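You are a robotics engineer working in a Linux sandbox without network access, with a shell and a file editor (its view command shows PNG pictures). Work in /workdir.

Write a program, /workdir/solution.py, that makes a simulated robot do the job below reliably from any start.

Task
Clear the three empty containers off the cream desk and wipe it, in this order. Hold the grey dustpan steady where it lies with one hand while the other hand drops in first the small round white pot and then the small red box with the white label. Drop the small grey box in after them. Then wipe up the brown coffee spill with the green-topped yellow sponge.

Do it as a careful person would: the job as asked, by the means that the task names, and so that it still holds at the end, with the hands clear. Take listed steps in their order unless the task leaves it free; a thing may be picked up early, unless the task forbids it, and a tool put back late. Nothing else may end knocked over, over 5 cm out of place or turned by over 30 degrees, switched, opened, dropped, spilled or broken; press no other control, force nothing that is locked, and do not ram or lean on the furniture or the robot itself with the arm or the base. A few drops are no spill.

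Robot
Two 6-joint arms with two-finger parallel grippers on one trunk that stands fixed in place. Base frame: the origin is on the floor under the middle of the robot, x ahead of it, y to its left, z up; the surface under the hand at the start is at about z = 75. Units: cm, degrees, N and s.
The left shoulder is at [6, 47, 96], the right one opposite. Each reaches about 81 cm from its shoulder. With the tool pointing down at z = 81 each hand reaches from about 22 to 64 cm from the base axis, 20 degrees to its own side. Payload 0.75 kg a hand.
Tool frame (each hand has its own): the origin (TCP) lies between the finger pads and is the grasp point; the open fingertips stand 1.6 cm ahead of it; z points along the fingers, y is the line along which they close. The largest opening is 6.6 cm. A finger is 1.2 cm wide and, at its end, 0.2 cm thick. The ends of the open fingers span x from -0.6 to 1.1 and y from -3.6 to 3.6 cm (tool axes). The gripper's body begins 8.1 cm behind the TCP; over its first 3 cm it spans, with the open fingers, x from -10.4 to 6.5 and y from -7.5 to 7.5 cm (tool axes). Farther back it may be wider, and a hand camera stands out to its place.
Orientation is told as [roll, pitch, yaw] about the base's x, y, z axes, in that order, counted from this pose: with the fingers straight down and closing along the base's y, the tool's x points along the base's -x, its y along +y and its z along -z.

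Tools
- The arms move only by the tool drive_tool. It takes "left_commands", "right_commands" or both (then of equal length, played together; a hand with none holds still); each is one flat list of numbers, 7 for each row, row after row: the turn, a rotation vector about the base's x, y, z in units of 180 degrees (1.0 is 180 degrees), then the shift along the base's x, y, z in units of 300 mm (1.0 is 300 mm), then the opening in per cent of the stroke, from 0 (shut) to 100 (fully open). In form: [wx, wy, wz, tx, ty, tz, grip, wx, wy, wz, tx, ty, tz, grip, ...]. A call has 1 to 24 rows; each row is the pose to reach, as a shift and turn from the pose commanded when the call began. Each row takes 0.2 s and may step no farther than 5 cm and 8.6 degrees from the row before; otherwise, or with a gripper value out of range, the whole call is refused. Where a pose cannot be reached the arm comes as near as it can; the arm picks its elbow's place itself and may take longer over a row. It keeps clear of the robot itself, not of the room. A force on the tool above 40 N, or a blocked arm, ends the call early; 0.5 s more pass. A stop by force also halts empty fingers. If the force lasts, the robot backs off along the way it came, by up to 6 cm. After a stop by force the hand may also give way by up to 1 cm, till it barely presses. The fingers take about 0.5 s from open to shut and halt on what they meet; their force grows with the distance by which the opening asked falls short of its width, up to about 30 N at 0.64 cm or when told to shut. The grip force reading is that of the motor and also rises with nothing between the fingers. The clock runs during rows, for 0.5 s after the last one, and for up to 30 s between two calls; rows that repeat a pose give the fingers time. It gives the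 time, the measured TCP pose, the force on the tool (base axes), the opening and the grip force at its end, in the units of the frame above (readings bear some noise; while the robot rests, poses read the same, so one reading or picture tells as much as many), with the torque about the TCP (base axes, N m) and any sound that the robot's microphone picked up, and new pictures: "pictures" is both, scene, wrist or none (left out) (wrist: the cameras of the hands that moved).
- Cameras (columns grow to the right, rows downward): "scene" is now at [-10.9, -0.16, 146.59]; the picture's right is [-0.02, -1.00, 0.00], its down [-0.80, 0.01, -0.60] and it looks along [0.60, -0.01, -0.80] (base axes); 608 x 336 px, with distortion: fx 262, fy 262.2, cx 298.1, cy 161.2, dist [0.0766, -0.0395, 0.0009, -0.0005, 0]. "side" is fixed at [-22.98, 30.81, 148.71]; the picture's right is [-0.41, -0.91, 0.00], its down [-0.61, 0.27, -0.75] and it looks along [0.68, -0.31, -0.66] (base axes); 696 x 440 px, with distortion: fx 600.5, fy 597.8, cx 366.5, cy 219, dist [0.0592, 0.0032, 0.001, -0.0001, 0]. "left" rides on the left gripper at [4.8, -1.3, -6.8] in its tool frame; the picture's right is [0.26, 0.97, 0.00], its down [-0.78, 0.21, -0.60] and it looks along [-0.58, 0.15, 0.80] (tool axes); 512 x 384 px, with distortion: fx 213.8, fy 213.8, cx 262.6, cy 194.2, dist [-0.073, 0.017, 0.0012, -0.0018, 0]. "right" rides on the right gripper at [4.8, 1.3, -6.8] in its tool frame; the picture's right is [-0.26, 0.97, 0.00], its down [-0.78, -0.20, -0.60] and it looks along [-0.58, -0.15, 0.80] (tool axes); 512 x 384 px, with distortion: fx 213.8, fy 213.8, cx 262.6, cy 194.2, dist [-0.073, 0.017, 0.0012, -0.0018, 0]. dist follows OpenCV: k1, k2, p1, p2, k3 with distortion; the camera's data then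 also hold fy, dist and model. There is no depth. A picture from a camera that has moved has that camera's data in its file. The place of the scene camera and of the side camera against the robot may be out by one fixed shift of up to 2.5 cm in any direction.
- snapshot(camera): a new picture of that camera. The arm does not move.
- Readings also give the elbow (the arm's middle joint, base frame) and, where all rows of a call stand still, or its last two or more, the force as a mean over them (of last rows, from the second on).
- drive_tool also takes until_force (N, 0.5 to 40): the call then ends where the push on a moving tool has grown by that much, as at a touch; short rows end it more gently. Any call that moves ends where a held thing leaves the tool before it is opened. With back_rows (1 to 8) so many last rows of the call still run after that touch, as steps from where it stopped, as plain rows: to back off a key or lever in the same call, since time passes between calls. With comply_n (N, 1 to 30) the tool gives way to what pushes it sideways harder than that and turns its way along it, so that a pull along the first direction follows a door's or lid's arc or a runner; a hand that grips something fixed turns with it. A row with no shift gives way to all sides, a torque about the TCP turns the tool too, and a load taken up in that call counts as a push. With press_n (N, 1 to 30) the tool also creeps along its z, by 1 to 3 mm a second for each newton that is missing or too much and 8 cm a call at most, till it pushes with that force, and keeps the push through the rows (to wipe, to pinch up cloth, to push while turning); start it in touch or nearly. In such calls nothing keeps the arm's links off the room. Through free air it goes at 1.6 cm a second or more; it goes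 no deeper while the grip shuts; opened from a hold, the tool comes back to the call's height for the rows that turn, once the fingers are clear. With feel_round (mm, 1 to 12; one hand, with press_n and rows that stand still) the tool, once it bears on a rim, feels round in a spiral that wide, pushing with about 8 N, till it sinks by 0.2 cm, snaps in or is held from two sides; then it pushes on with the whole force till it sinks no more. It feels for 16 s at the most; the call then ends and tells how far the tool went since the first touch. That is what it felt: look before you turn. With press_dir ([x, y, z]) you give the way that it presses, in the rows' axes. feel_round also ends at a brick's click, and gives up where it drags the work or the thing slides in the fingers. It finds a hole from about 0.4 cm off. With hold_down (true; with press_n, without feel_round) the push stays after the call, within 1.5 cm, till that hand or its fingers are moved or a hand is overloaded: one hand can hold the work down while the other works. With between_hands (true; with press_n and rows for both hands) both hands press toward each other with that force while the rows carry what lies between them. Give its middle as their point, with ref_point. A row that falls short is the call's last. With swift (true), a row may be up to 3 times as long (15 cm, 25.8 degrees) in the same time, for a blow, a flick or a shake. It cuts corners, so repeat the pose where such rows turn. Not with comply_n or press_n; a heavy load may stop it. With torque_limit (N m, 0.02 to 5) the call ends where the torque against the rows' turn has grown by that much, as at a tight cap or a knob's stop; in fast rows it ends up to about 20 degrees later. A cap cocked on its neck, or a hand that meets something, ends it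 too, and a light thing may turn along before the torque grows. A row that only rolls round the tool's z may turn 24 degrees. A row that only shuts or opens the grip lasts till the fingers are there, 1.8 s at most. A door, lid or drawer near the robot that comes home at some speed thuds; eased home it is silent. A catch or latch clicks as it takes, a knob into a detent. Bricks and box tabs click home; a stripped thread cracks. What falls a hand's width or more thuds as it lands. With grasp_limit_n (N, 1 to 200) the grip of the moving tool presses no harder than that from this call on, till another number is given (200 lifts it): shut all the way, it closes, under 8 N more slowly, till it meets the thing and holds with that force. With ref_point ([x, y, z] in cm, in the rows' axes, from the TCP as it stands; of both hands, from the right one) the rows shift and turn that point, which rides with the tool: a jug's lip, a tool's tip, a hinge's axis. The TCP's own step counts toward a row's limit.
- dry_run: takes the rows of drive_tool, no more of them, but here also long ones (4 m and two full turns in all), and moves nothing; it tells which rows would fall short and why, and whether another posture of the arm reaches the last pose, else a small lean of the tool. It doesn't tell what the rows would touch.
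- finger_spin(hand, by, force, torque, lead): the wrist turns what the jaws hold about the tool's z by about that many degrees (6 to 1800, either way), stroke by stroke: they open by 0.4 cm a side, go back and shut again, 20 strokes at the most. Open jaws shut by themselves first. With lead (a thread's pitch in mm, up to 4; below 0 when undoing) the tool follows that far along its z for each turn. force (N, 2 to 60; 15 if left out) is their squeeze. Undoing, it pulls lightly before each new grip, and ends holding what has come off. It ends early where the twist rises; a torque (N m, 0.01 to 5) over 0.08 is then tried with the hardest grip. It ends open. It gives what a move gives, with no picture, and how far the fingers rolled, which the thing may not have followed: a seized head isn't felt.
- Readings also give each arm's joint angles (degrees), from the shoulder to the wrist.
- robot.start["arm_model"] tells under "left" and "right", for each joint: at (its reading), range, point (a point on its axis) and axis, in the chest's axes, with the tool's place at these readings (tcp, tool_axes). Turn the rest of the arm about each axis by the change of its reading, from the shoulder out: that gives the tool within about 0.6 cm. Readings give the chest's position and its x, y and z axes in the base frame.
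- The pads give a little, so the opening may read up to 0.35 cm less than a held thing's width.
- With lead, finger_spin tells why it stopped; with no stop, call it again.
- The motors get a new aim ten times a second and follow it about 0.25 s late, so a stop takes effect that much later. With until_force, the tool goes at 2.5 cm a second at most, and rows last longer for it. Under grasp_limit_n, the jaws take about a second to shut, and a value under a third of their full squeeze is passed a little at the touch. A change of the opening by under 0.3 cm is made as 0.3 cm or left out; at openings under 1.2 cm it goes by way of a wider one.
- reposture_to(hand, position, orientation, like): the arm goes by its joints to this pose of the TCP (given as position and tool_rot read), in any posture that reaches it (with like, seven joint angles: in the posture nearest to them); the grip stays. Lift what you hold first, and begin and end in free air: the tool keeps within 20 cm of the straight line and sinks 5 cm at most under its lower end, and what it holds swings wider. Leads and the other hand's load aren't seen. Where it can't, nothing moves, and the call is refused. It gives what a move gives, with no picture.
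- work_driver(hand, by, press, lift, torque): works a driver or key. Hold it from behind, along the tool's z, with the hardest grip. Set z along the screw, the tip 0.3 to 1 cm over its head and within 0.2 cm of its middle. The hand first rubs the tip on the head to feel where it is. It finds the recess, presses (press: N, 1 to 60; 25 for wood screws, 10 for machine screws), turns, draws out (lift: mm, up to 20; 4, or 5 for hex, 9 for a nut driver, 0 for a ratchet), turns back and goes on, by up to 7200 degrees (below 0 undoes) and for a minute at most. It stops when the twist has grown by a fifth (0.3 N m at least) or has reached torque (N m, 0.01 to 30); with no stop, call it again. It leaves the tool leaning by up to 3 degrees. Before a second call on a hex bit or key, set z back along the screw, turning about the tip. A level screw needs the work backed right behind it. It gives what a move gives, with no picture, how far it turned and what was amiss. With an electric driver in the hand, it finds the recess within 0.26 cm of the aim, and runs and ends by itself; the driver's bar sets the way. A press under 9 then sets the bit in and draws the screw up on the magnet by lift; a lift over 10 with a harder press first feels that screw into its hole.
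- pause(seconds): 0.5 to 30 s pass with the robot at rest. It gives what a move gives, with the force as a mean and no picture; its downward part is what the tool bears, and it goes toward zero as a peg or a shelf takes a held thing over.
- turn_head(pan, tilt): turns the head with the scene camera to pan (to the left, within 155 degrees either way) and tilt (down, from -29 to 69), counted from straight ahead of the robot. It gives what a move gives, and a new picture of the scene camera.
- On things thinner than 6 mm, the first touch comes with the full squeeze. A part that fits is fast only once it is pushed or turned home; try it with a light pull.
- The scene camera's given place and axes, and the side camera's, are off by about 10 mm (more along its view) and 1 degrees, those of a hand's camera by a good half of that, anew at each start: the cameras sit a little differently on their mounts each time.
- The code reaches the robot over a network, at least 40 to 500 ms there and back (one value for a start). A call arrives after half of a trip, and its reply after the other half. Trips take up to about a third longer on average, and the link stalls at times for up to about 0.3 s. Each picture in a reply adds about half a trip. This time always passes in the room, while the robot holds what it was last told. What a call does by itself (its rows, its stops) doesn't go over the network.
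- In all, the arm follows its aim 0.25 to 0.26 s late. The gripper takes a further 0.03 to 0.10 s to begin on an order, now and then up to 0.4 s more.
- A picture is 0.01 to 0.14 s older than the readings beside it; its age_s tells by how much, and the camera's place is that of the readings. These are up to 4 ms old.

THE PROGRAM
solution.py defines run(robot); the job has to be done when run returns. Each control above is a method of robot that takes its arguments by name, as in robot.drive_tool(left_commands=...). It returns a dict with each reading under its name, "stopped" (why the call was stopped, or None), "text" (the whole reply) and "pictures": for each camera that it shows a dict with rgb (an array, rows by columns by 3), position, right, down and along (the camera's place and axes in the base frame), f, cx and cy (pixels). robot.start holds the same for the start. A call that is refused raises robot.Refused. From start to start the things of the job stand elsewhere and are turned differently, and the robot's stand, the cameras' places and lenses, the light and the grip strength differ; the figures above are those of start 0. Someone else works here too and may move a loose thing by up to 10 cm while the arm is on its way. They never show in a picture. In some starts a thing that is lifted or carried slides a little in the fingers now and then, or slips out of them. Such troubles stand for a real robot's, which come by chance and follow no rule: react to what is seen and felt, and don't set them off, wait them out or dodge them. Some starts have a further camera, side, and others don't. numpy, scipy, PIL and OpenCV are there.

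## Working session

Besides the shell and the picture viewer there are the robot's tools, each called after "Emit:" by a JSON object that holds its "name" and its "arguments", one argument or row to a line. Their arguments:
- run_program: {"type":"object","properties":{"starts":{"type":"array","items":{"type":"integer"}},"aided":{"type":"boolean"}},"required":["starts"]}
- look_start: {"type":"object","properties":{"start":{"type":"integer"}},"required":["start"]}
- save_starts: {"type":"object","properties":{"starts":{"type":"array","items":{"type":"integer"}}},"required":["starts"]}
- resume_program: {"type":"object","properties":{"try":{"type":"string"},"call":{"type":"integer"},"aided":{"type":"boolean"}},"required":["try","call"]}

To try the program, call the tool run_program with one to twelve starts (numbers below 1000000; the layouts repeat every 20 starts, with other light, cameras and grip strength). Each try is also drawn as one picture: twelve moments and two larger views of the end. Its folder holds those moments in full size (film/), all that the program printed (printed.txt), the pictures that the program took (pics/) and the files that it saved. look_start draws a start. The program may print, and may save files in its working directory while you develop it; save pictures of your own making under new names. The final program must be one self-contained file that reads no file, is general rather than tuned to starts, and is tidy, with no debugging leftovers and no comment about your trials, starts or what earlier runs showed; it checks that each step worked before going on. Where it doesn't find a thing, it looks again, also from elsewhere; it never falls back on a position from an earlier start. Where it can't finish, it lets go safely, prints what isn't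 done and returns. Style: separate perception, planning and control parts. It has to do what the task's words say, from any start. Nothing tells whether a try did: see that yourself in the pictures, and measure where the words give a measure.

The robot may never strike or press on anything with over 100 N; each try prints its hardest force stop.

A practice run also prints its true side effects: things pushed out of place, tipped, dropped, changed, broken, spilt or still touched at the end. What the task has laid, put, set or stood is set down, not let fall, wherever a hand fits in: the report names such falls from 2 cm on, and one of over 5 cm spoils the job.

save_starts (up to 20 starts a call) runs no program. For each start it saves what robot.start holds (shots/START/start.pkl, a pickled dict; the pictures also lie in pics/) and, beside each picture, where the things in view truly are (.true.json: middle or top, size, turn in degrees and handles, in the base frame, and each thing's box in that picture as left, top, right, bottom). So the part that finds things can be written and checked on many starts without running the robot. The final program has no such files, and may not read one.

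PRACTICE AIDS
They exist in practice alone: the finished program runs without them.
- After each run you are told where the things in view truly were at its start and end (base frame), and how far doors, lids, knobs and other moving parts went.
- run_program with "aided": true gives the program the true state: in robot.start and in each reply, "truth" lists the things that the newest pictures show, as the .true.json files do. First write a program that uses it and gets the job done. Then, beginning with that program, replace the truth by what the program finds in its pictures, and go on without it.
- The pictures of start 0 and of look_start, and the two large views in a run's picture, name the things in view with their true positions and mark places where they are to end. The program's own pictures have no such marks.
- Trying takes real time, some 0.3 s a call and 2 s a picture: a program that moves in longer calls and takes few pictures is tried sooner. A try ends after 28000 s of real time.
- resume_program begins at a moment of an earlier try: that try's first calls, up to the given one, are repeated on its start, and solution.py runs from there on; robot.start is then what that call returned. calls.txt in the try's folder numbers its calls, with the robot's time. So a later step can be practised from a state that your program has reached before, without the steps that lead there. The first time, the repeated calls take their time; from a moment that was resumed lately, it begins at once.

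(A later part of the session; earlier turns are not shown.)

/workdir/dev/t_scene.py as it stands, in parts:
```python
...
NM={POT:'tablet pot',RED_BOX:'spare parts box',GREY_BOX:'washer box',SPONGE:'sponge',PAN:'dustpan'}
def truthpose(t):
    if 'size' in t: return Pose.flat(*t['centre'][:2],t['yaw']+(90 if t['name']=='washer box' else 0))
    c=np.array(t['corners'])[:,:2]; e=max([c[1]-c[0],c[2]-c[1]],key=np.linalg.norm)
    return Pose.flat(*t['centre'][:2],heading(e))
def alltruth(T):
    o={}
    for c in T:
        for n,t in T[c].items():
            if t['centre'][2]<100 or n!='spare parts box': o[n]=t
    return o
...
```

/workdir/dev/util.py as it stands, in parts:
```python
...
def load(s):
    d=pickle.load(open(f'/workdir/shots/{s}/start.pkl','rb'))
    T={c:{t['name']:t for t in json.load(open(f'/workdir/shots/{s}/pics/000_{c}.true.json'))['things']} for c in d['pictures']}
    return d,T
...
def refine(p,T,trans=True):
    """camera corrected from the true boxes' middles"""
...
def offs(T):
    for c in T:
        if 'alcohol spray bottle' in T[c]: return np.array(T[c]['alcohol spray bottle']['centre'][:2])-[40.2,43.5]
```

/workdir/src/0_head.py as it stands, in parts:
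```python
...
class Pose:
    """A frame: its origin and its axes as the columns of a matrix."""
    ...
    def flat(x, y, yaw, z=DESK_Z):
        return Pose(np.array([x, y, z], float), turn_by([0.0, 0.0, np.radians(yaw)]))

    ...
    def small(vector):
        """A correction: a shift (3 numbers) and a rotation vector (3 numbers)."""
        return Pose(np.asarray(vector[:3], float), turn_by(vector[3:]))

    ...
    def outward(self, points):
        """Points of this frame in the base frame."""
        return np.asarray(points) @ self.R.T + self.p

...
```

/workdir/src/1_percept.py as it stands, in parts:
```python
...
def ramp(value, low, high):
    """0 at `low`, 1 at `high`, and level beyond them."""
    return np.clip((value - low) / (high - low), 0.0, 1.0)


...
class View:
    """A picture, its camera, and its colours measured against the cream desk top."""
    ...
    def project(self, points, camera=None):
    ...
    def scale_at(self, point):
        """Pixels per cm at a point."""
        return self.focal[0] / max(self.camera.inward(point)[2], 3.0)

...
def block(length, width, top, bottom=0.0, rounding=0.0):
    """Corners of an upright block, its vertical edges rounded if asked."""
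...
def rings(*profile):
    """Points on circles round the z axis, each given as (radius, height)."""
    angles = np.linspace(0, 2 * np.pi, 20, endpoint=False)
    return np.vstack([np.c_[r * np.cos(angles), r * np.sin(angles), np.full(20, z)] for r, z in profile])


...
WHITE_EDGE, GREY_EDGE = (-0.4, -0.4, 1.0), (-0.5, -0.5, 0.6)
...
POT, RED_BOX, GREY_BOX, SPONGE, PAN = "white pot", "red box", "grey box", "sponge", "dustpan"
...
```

Emit:
{"name": "run_program", "arguments": {
  "starts": [0]
}}

```text
start 0: the program ran to its end; ended at 58 s after 51 calls; force stops 0; side effects: sponge was laid on the spill, not wiped over it; picture: runs/006_start0/film.png
truly, at the start (base frame, cm): dustpan middle [38.1, -11.5, 78.2], turned 22.0 degrees; tablet pot middle [52.7, 19.8, 77.5], turned 110.0 degrees; spare parts box middle [29.8, 15.0, 75.9], turned -107.0 degrees; washer box middle [59.7, 22.6, 76.0], turned -170.0 degrees; sponge middle [49.3, 28.0, 76.6]; alcohol spray bottle trigger middle [39.7, 40.5, 94.5], turned to -0.0 degrees (shut 0.0, open 20.0); degasser power switch middle [35.0, 54.9, 104.9], turned to -7.0 degrees (shut -7.0, open 7.0); short stack detector power switch middle [35.0, 54.0, 91.8], turned to -7.0 degrees (shut -7.0, open 7.0); alcohol spray bottle middle [40.2, 43.5, 87.0], turned 80.0 degrees; short stack detector zero key middle [35.3, 58.0, 93.6], slid to -0.0 (shut 0.0, open 0.3); short stack detector lamp key middle [35.3, 58.0, 91.4], slid to -0.0 (shut 0.0, open 0.3); short stack pump power switch middle [35.0, 54.0, 78.2], turned to -7.0 degrees (shut -7.0, open 7.0); short stack pump test key middle [35.3, 58.0, 80.0], slid to -0.0 (shut 0.0, open 0.3); spare leak tray middle [59.1, 63.0, 110.9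], turned -129.0 degrees; short stack pump run key middle [35.3, 58.0, 77.8], slid to -0.0 (shut 0.0, open 0.3); desk drawer middle [45.3, 5.5, 61.0], slid to 0.0 (shut 0.0, open 30.0)
truly, at the end (base frame, cm): dustpan middle [38.1, -11.5, 78.2], turned 22.0 degrees; tablet pot middle [52.7, 19.8, 77.5], turned 110.0 degrees; spare parts box middle [29.8, 15.0, 75.9], turned -107.0 degrees; washer box middle [59.7, 22.6, 76.0], turned -170.0 degrees; sponge middle [49.3, 28.0, 76.6]; degasser power switch middle [35.0, 54.9, 104.9], turned to -7.0 degrees (shut -7.0, open 7.0); alcohol spray bottle trigger middle [39.7, 40.5, 94.5], turned to -0.0 degrees (shut 0.0, open 20.0); computer power key middle [50.9, -39.5, 85.0], slid to -0.0 (shut 0.0, open 0.3); short stack detector power switch middle [35.0, 54.0, 91.8], turned to -7.0 degrees (shut -7.0, open 7.0); short stack detector zero key middle [35.3, 58.0, 93.6], slid to -0.0 (shut 0.0, open 0.3); short stack detector lamp key middle [35.3, 58.0, 91.4], slid to -0.0 (shut 0.0, open 0.3); alcohol spray bottle middle [40.2, 43.5, 87.0], turned 80.0 degrees
truly, parts that move: alcohol spray bottle trigger turns from 0 (shut) to 20 (open) degrees: -0 at the start, -0 to -0 on the way, -0 at the end; degasser power switch turns from -7 (shut) to 7 (open) degrees: -7 at the start, -7 to -7 on the way, -7 at the end; short stack detector power switch turns from -7 (shut) to 7 (open) degrees: -7 at the start, -7 to -7 on the way, -7 at the end; short stack detector zero key slides from 0 (shut) to 3 (open) mm: -0 at the start, -0 to -0 on the way, -0 at the end; short stack detector lamp key slides from 0 (shut) to 3 (open) mm: -0 at the start, -0 to -0 on the way, -0 at the end; short stack pump power switch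 turns from -7 (shut) to 7 (open) degrees: -7 at the start, -7 to -7 on the way, -7 at the end; short stack pump test key slides from 0 (shut) to 3 (open) mm: -0 at the start, -0 to -0 on the way, -0 at the end; short stack pump run key slides from 0 (shut) to 3 (open) mm: -0 at the start, -0 to -0 on the way, -0 at the end
  0.4 -0.6] lag [-2.46  2.64 -0.57] F [-15.1, 14.9, 2.7] op 6.61 0.1 t 41.7
     [47.8, 47.3, 0.0, 71.2, 2.9, 16.6, -3.1] [] []
r71.1 tilt45 left goal [53.6 -5.9 84. ] err [-2.37  2.57 -0.57] [-0.2  0.4 -0.5] lag [-2.37  2.57 -0.57] F [-14.8, 16.5, 3.3] op 6.61 0.1 t 42.5
     [47.8, 49.5, 0.0, 66.9, 2.6, 18.7, -2.7] [] []
r72.1 tilt45 left goal [54.3 -6.6 84. ] err [-2.5   2.65 -0.62] [-0.2  0.4 -0.6] lag [-2.5   2.65 -0.62] F [-16.3, 17.2, 3.0] op 6.61 0.1 t 43.4
     [47.8, 51.4, 0.0, 63.3, 2.5, 20.5, -2.7] [] []
r73.1 tilt45 left goal [54.9 -7.4 84. ] err [-2.48  2.68 -0.71] [-0.1  0.4 -0.6] lag [-2.48  2.68 -0.71] F [-17.2, 18.5, 2.8] op 6.61 0.0 t 44.2
     [47.8, 53.7, 0.0, 58.8, 2.3, 22.7, -2.4] [] []
r74.1 tilt45 left goal [55.6 -8.1 84. ] err [-2.49  2.68 -0.76] [-0.1  0.4 -0.6] lag [-2.49  2.68 -0.76] F [-18.4, 19.7, 2.9] op 6.61 0.1 t 45.0
     [47.8, 56.2, 0.0, 53.9, 2.0, 25.1, -2.2] [] []
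r75.1 tilt45 left goal [56.3 -8.8 84. ] err [-2.43  2.63 -0.75] [-0.1  0.4 -0.5] lag [-2.43  2.63 -0.75] F [-19.4, 21.2, 2.7] op 6.61 0.1 t 45.8
     [47.8, 59.2, 0.0, 47.9, 1.7, 28.2, -1.8] [] []
r77.1 tilt45 left goal [ 57.6 -10.3  84. ] err [-2.38  2.62 -0.82] [-0.1  0.5 -0.5] lag [-2.38  2.62 -0.82] F [-20.9, 23.2, 3.2] op 6.61 0.1 t 46.6
     [47.8, 66.9, 0.0, 32.6, 1.3, 35.9, -1.4] [] []
r70.1 tilt45 left goal [52.9 -5.1 84. ] err [-2.49  2.75 -3.28] [ 1.4  2.  -0.3] lag [-2.49  2.75 -3.28] F [16.7, -16.9, -7.7] op 6.61 0.0 t 47.9
     [47.8, 50.5, 0.0, 69.5, 2.2, 17.4, -2.2] [] []
r67.1 tilt45 left goal [50.9 -2.9 84. ] err [-2.46  2.74 -2.93] [ 1.4  1.7 -0.1] lag [-2.46  2.74 -2.93] F [13.8, -13.5, -7.1] op 6.61 0.0 t 48.7
     [47.8, 44.9, 0.0, 80.4, 2.4, 12.0, -2.4] [] []
 left goal [ 20.  30. 110.] err [-1.75  1.98 -0.05] [-0.3  0.2  0.3] lag [-1.75  1.98 -0.05] F [6.9, -7.6, 6.2] op 6.61 0.0 t 53.7
[50.4, -30.7, 0.0, 110.9, 0.4, 99.7, 0.8] [-0.5, 54.9, 124.79] []
 left goal [ 14.  22. 112.] err [-1.96  2.65 -0.01] [-0.4  0.3  0.3] lag [-1.96  2.65 -0.01] F [-1.7, 8.5, -10.9] op 6.61 0.0 t 55.2
[74.6, -23.2, 0.0, 101.6, 0.3, 101.3, 4.9] [4.3, 53.1, 125.9] []
 left goal [  8.  20. 112.] err [-1.8   2.62  0.12] [-0.   0.3  0.6] lag [-1.8   2.62  0.12] F [-0.1, 9.4, -8.3] op 6.61 0.0 t 56.5
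[89.2, -20.7, 0.0, 99.3, 0.4, 101.4, -0.2] [5.9, 51.99, 126.2] []
 left goal [ 20.  30. 120.] err [-2.48  2.21 -0.05] [-0.6 -0.1 -0.2] lag [-2.48  2.21 -0.05] F [-3.7, 3.3, -12.8] op 6.61 0.1 t 58.4
[51.8, -26.0, 0.0, 87.4, 0.3, 118.1, 1.6] [1.21, 53.1, 125.6] []
```

```bash
cd /workdir && cut -c1-220 runs/006_start0/printed.txt; python -c "
import pickle,cv2,numpy as np
L=pickle.load(open('runs/006_start0/log.pkl','rb'))
ims=[r['pictures']['scene']['rgb'][:,:,::-1] for t,r,_ in L[1:] if 'scene' in r['pictures']]
print([list(r['pictures']) for t,r,_ in L[1:] if r['pictures']])
cv2.imwrite('view/a.png',np.vstack([np.hstack(ims[i:i+2]) for i in (0,2)]))
"
```

```text
r60.8 tilt20 left goal [46.7  1.8 88. ] err [-0.23  0.49 -0.56] [-0.   0.6 -0.1] lag [-0.23  0.49 -0.56] F [-14.9, 16.8, -1.5] op 6.61 0.0 t 8.1
     [47.6, 42.6, 0.0, 62.5, 0.7, 55.4, -0.7] [] []
r62.8 tilt20 left goal [48.   0.3 88. ] err [-0.21  0.44 -0.53] [-0.1  0.7 -0.1] lag [-0.21  0.44 -0.53] F [-17.2, 19.1, -1.2] op 6.61 0.0 t 8.9
     [47.7, 47.8, 0.0, 52.7, 0.7, 60.0, -0.6] [] []
r63.8 tilt20 left goal [48.7 -0.4 88. ] err [-0.24  0.43 -0.47] [-0.1  0.7 -0.1] lag [-0.24  0.43 -0.47] F [-19.1, 21.6, -1.9] op 6.61 0.1 t 9.7
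     [47.7, 50.6, 0.0, 47.2, 0.7, 62.7, -0.6] [] []
r64.8 tilt20 left goal [49.4 -1.2 88. ] err [-0.15  0.38 -0.55] [-0.2  0.6 -0.1] lag [-0.15  0.38 -0.55] F [6.0, -5.4, 4.1] op 6.61 0.0 t 10.8
     [47.7, 54.4, 0.0, 40.1, 0.7, 65.9, -0.6] [] []
r65.8 tilt20 left goal [50.1 -1.9 88. ] err [-0.19  0.39 -0.51] [-0.2  0.6 -0.1] lag [-0.19  0.39 -0.51] F [-22.1, 23.1, -2.2] op 6.61 0.1 t 11.6
     [47.7, 58.4, 0.0, 32.2, 0.7, 69.6, -0.5] [] []
r66.8 tilt20 left goal [50.7 -2.7 88. ] err [-0.26  0.49 -0.57] [-0.2  0.6 -0.2] lag [-0.26  0.49 -0.57] F [-15.2, 17.9, -1.3] op 6.61 0.0 t 12.5
     [47.7, 64.9, 0.0, 19.6, 0.7, 75.8, -0.5] [] []
r67.8 tilt20 left goal [51.4 -3.4 88. ] err [-0.92  1.23 -0.58] [-0.2  0.6 -0.2] lag [-0.92  1.23 -0.58] F [-14.9, 17.0, -0.5] op 6.61 0.1 t 13.3
     [47.7, 65.1, 0.0, 19.2, 0.7, 75.9, -0.5] ['left hand out of reach, approached as far as the arm can: row 1 (row 1: the arm is stretched; short by 1.2 cm and 0.0 degrees)'] ['left hand out of reach, approached as far
r69.8 tilt20 left goal [52.7 -4.9 88. ] err [-2.19  2.62 -0.57] [-0.3  0.5 -0.2] lag [-2.19  2.62 -0.57] F [-10.9, 11.8, 0.5] op 6.61 0.0 t 14.1
     [47.7, 66.6, 0.0, 16.2, 0.7, 77.4, -0.5] ['left hand out of reach, approached as far as the arm can: row 1 (row 1: joint 2 at its end (1 is at the shoulder); short by 1.9 cm and 0.0 degrees)'] ['left hand out of rea
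r62.8 tilt20 left goal [48.   0.3 88. ] err [-2.22  2.63 -2.54] [1.3 1.8 0.1] lag [-2.22  2.63 -2.54] F [17.2, -17.9, -2.0] op 6.61 0.1 t 15.5
     [47.7, 43.0, 0.0, 65.3, 0.6, 54.0, -0.4] [] []
r59.8 tilt20 left goal [46.   2.5 88. ] err [-2.35  2.71 -2.32] [1.2 1.8 0.1] lag [-2.35  2.71 -2.32] F [15.8, -15.7, -2.8] op 6.61 0.1 t 16.5
     [47.7, 36.4, 0.0, 77.1, 0.7, 48.7, -0.5] [] []
r65.5 tilt35 left goal [49.8 -1.7 83. ] err [-2.55  2.84 -0.56] [-0.1  0.4 -0.2] lag [-2.55  2.84 -0.56] F [-12.6, 14.2, 2.3] op 6.61 0.0 t 18.9
     [47.8, 42.1, 0.0, 78.9, 1.3, 24.4, -1.4] [] []
r67.5 tilt35 left goal [51.1 -3.1 83. ] err [-2.48  2.81 -0.66] [ 0.   0.4 -0.2] lag [-2.48  2.81 -0.66] F [-12.6, 15.9, 2.6] op 6.61 0.0 t 19.9
     [47.8, 46.0, 0.0, 71.4, 1.1, 27.9, -1.2] [] []
r68.5 tilt35 left goal [51.8 -3.9 83. ] err [-2.44  2.76 -0.68] [ 0.   0.4 -0.2] lag [-2.44  2.76 -0.68] F [-14.8, 16.6, 2.1] op 6.61 0.0 t 20.7
     [47.8, 48.1, 0.0, 67.3, 1.1, 29.9, -1.1] [] []
r69.5 tilt35 left goal [52.5 -4.6 83. ] err [-2.43  2.75 -0.62] [ 0.   0.4 -0.2] lag [-2.43  2.75 -0.62] F [-15.2, 17.4, 1.6] op 6.61 0.2 t 21.5
     [47.8, 50.2, 0.0, 63.0, 1.0, 32.1, -1.1] [] []
r70.5 tilt35 left goal [53.2 -5.4 83. ] err [-2.44  2.76 -0.62] [ 0.   0.4 -0.2] lag [-2.44  2.76 -0.62] F [-15.4, 19.4, 2.8] op 6.61 0.1 t 22.3
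     [47.8, 52.4, 0.0, 58.6, 0.9, 34.3, -0.9] [] []
r71.5 tilt35 left goal [53.8 -6.1 83. ] err [-2.42  2.71 -0.67] [ 0.   0.4 -0.1] lag [-2.42  2.71 -0.67] F [-17.7, 20.6, 2.7] op 6.61 0.0 t 23.3
     [47.8, 55.1, 0.0, 53.3, 0.8, 36.9, -0.7] [] []
r72.5 tilt35 left goal [54.5 -6.9 83. ] err [-2.38  2.65 -0.8 ] [ 0.   0.4 -0.2] lag [-2.38  2.65 -0.8 ] F [-18.9, 21.7, 2.0] op 6.61 0.0 t 24.1
     [47.9, 58.3, 0.0, 47.4, 0.8, 39.8, -0.8] [] []
r74.5 tilt35 left goal [55.8 -8.3 83. ] err [-2.44  2.66 -0.91] [ 0.1  0.5 -0.3] lag [-2.44  2.66 -0.91] F [-20.2, 22.5, 2.1] op 6.61 0.1 t 25.0
     [47.9, 66.1, 0.0, 32.0, 0.8, 47.4, -0.7] [] []
r67.5 tilt35 left goal [51.1 -3.1 83. ] err [-2.59  2.87 -3.  ] [ 1.6  1.9 -0.1] lag [-2.59  2.87 -3.  ] F [15.3, -17.7, -6.3] op 6.61 0.0 t 26.2
     [47.9, 48.9, 0.0, 69.7, 0.9, 28.9, -0.8] [] []
r64.5 tilt35 left goal [49.1 -0.9 83. ] err [-2.6   2.87 -2.68] [ 1.6  1.9 -0.1] lag [-2.6   2.87 -2.68] F [14.2, -16.3, -6.5] op 6.61 0.1 t 27.2
     [47.9, 43.2, 0.0, 80.5, 1.1, 23.7, -1.1] [] []
r65.5 tilt35 left goal [49.8 -1.7 92. ] err [-2.46  2.67 -0.47] [ 0.   0.4 -0.2] lag [-2.46  2.67 -0.47] F [-14.0, 15.7, -0.8] op 6.61 0.1 t 30.1
     [47.9, 34.7, 0.0, 73.4, 0.8, 37.2, -0.8] [] []
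r67.5 tilt35 left goal [51.1 -3.1 92. ] err [-2.53  2.71 -0.61] [-0.1  0.5 -0.3] lag [-2.53  2.71 -0.61] F [-14.9, 16.8, -1.3] op 6.61 0.0 t 30.9
     [47.9, 38.8, 0.0, 66.4, 0.8, 40.1, -0.8] [] []
r68.5 tilt35 left goal [51.8 -3.9 92. ] err [-2.47  2.64 -0.64] [ 0.   0.4 -0.3] lag [-2.47  2.64 -0.64] F [-16.0, 17.0, -1.6] op 6.61 0.0 t 31.7
     [47.9, 41.3, 0.0, 61.8, 0.8, 42.2, -0.8] [] []
r69.5 tilt35 left goal [52.5 -4.6 92. ] err [-2.47  2.66 -0.68] [ 0.   0.4 -0.2] lag [-2.47  2.66 -0.68] F [-16.5, 18.5, -1.6] op 6.61 0.0 t 32.6
     [47.9, 43.8, 0.0, 57.4, 0.8, 44.2, -0.7] [] []
r70.5 tilt35 left goal [53.2 -5.4 92. ] err [-2.41  2.62 -0.7 ] [ 0.   0.4 -0.2] lag [-2.41  2.62 -0.7 ] F [-18.8, 20.4, -1.7] op 6.61 0.0 t 33.4
     [47.9, 46.6, 0.0, 52.2, 0.7, 46.5, -0.7] [] []
r71.5 tilt35 left goal [53.8 -6.1 92. ] err [-2.4   2.61 -0.8 ] [ 0.   0.4 -0.2] lag [-2.4   2.61 -0.8 ] F [-19.0, 21.3, -2.3] op 6.61 0.0 t 34.2
     [47.9, 49.8, 0.0, 46.3, 0.7, 49.3, -0.6] [] []
r72.5 tilt35 left goal [54.5 -6.9 92. ] err [-2.4   2.59 -0.76] [-0.1  0.5 -0.4] lag [-2.4   2.59 -0.76] F [-21.6, 23.7, -2.5] op 6.61 0.1 t 35.0
     [47.9, 53.3, 0.0, 39.5, 0.7, 52.6, -0.6] [] []
r74.5 tilt35 left goal [55.8 -8.3 92. ] err [-2.49  2.68 -0.78] [ 0.   0.4 -0.3] lag [-2.49  2.68 -0.78] F [-6.2, 6.4, 0.1] op 6.61 0.1 t 35.9
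     [47.9, 66.5, 0.0, 13.7, 0.6, 65.2, -0.5] [] []
r67.5 tilt35 left goal [51.1 -3.1 92. ] err [-2.36  2.58 -2.87] [ 1.6  1.9 -0.1] lag [-2.36  2.58 -2.87] F [16.8, -19.7, -1.4] op 6.61 0.0 t 37.2
     [47.9, 41.8, 0.0, 64.5, 0.7, 41.1, -0.6] [] []
r64.5 tilt35 left goal [49.1 -0.9 92. ] err [-2.32  2.53 -2.67] [ 1.5  1.8 -0.1] lag [-2.32  2.53 -2.67] F [15.5, -17.1, -3.3] op 6.61 0.1 t 38.2
     [47.9, 35.5, 0.0, 75.6, 0.7, 36.2, -0.7] [] []
r68.1 tilt45 left goal [51.6 -3.6 84. ] err [-2.47  2.64 -0.54] [-0.2  0.4 -0.5] lag [-2.47  2.64 -0.54] F [-12.2, 14.1, 2.8] op 6.61 0.0 t 40.9
     [47.8, 43.7, 0.0, 78.4, 3.5, 13.0, -3.6] [] []
r70.1 tilt45 left goal [52.9 -5.1 84. ] err [-2.46  2.64 -0.57] [-0.2  0.4 -0.6] lag [-2.46  2.64 -0.57] F [-15.1, 14.9, 2.7] op 6.61 0.1 t 41.7
     [47.8, 47.3, 0.0, 71.2, 2.9, 16.6, -3.1] [] []
r71.1 tilt45 left goal [53.6 -5.9 84. ] err [-2.37  2.57 -0.57] [-0.2  0.4 -0.5] lag [-2.37  2.57 -0.57] F [-14.8, 16.5, 3.3] op 6.61 0.1 t 42.5
     [47.8, 49.5, 0.0, 66.9, 2.6, 18.7, -2.7] [] []
r72.1 tilt45 left goal [54.3 -6.6 84. ] err [-2.5   2.65 -0.62] [-0.2  0.4 -0.6] lag [-2.5   2.65 -0.62] F [-16.3, 17.2, 3.0] op 6.61 0.1 t 43.4
     [47.8, 51.4, 0.0, 63.3, 2.5, 20.5, -2.7] [] []
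r73.1 tilt45 left goal [54.9 -7.4 84. ] err [-2.48  2.68 -0.71] [-0.1  0.4 -0.6] lag [-2.48  2.68 -0.71] F [-17.2, 18.5, 2.8] op 6.61 0.0 t 44.2
     [47.8, 53.7, 0.0, 58.8, 2.3, 22.7, -2.4] [] []
r74.1 tilt45 left goal [55.6 -8.1 84. ] err [-2.49  2.68 -0.76] [-0.1  0.4 -0.6] lag [-2.49  2.68 -0.76] F [-18.4, 19.7, 2.9] op 6.61 0.1 t 45.0
     [47.8, 56.2, 0.0, 53.9, 2.0, 25.1, -2.2] [] []
r75.1 tilt45 left goal [56.3 -8.8 84. ] err [-2.43  2.63 -0.75] [-0.1  0.4 -0.5] lag [-2.43  2.63 -0.75] F [-19.4, 21.2, 2.7] op 6.61 0.1 t 45.8
     [47.8, 59.2, 0.0, 47.9, 1.7, 28.2, -1.8] [] []
r77.1 tilt45 left goal [ 57.6 -10.3  84. ] err [-2.38  2.62 -0.82] [-0.1  0.5 -0.5] lag [-2.38  2.62 -0.82] F [-20.9, 23.2, 3.2] op 6.61 0.1 t 46.6
     [47.8, 66.9, 0.0, 32.6, 1.3, 35.9, -1.4] [] []
r70.1 tilt45 left goal [52.9 -5.1 84. ] err [-2.49  2.75 -3.28] [ 1.4  2.  -0.3] lag [-2.49  2.75 -3.28] F [16.7, -16.9, -7.7] op 6.61 0.0 t 47.9
     [47.8, 50.5, 0.0, 69.5, 2.2, 17.4, -2.2] [] []
r67.1 tilt45 left goal [50.9 -2.9 84. ] err [-2.46  2.74 -2.93] [ 1.4  1.7 -0.1] lag [-2.46  2.74 -2.93] F [13.8, -13.5, -7.1] op 6.61 0.0 t 48.7
     [47.8, 44.9, 0.0, 80.4, 2.4, 12.0, -2.4] [] []
 left goal [ 20.  30. 110.] err [-1.75  1.98 -0.05] [-0.3  0.2  0.3] lag [-1.75  1.98 -0.05] F [6.9, -7.6, 6.2] op 6.61 0.0 t 53.7
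[50.4, -30.7, 0.0, 110.9, 0.4, 99.7, 0.8] [-0.5, 54.9, 124.79] []
 left goal [ 14.  22. 112.] err [-1.96  2.65 -0.01] [-0.4  0.3  0.3] lag [-1.96  2.65 -0.01] F [-1.7, 8.5, -10.9] op 6.61 0.0 t 55.2
[74.6, -23.2, 0.0, 101.6, 0.3, 101.3, 4.9] [4.3, 53.1, 125.9] []
 left goal [  8.  20. 112.] err [-1.8   2.62  0.12] [-0.   0.3  0.6] lag [-1.8   2.62  0.12] F [-0.1, 9.4, -8.3] op 6.61 0.0 t 56.5
[89.2, -20.7, 0.0, 99.3, 0.4, 101.4, -0.2] [5.9, 51.99, 126.2] []
 left goal [ 20.  30. 120.] err [-2.48  2.21 -0.05] [-0.6 -0.1 -0.2] lag [-2.48  2.21 -0.05] F [-3.7, 3.3, -12.8] op 6.61 0.1 t 58.4
[51.8, -26.0, 0.0, 87.4, 0.3, 118.1, 1.6] [1.21, 53.1, 125.6] []
[['scene'], ['scene'], ['scene'], ['scene']]
```

View /workdir/view/a.png

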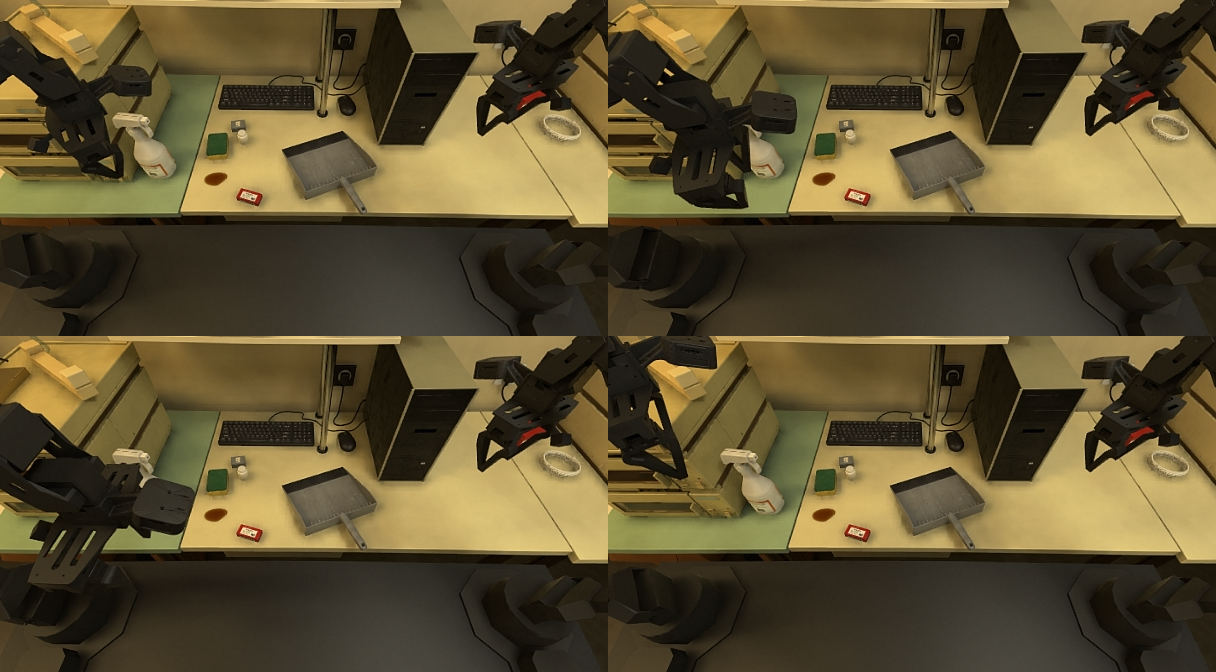

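```bash
cd /workdir && cat > dev/t_pot.py <<'EOF'
import sys; sys.path.insert(0,'/workdir/dev')
from t_scene import *
L=pickle.load(open('runs/002_start0/log.pkl','rb')); d,T=load(0); A=alltruth(T)
poses={n:truthpose(A[NM[n]]) for n in NM}
c=np.array([-.81,.26,-.05,*np.radians([-.5,-2.2,2.7])])
P=[r['pictures']['left'] for t,r in L if 'left' in r['pictures']]
rows=[]
for i in (2,4,6,7,8):
    v=View(P[i]); v.camera=v.told@Pose.small(c)
    u=v.project(poses[POT].p+[0,0,2.5]); s=v.scale_at(poses[POT].p+[0,0,2.5])*4
    M=np.array([[150/s,0,150-u[0]*150/s],[0,150/s,150-u[1]*150/s]])
    W=lambda im:cv2.warpAffine(im,M,(300,300),flags=cv2.INTER_CUBIC)
    G=lambda m,lo,hi:cv2.cvtColor(W((ramp(m,lo,hi)*255).astype(np.uint8)),cv2.COLOR_GRAY2BGR)
    a=W(P[i]['rgb'][:,:,::-1].copy())
    for col,pr in (((255,0,255),[(1.7,0)]),((0,255,0),[(1.7,3.5)]),((255,0,0),[(1.35,5)])):
        for q in v.project(poses[POT].outward(rings(*pr))): cv2.circle(a,tuple(int(k) for k in M@[*q,1]),1,col,-1)
    rows.append(np.vstack([a,G(v.blueness,-.1,.3),G(v.relative@np.array(WHITE_EDGE),0.1,.5),G(v.light,-.8,.3)]))
cv2.imwrite('view/a.png',np.hstack(rows))
EOF
python dev/t_pot.py
```

```text
(no output)
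```

View /workdir/view/a.png

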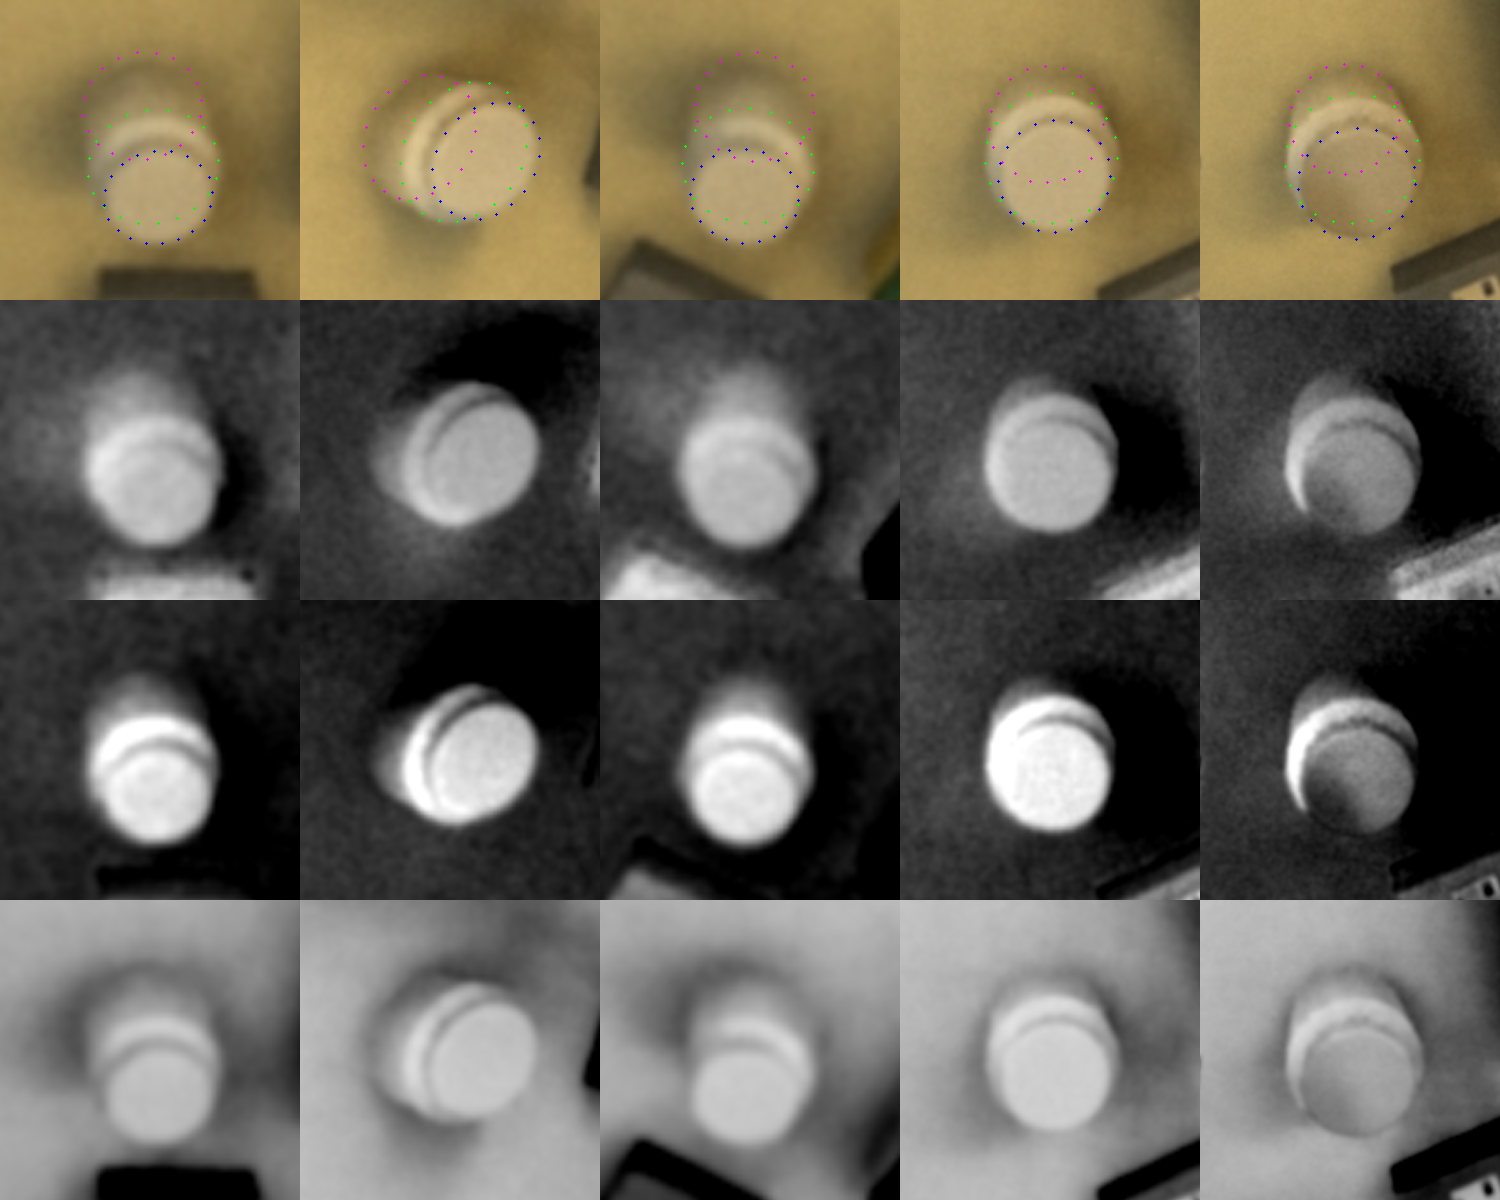

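```bash
cd /workdir && cat > dev/t_bot.py <<'EOF'
import sys; sys.path.insert(0,'/workdir/dev')
from t_scene import *
rows=[]
for s,cam in ((0,'scene'),(0,'side'),(3,'scene'),(11,'scene'),(15,'scene')):
    d,T=load(s); o=offs(T); p=refine(d['pictures'][cam],T[cam])[0]; v=View(p)
    b=Pose.flat(*(o+[40.2,43.5]),80)
    u=v.project(b.p+[0,0,12]); s=v.scale_at(b.p+[0,0,12])*17
    M=np.array([[150/s,0,150-u[0]*150/s],[0,150/s,150-u[1]*150/s]])
    W=lambda im:cv2.warpAffine(im,M,(300,300),flags=cv2.INTER_CUBIC)
    G=lambda m,lo,hi:cv2.cvtColor(W((ramp(m,lo,hi)*255).astype(np.uint8)),cv2.COLOR_GRAY2BGR)
    a=W(p['rgb'][:,:,::-1].copy())
    for col,pr in (((255,0,255),[(3.75,0)]),((0,255,0),[(3.75,11)]),((255,0,0),[(1.6,18)])):
        for q in v.project(b.outward(rings(*pr))): cv2.circle(a,tuple(int(k) for k in M@[*q,1]),1,col,-1)
    for q in v.project(b.outward(block(9.9,2.6,24,20.5))): cv2.circle(a,tuple(int(k) for k in M@[*q,1]),2,(0,0,255),-1)
    rows.append(np.vstack([a,G(v.blueness,-.1,.3),G(v.redness,-.4,.2),G(v.light,-1.5,.3)]))
cv2.imwrite('view/a.png',np.hstack(rows))
EOF
python dev/t_bot.py
```

```text
(no output)
```

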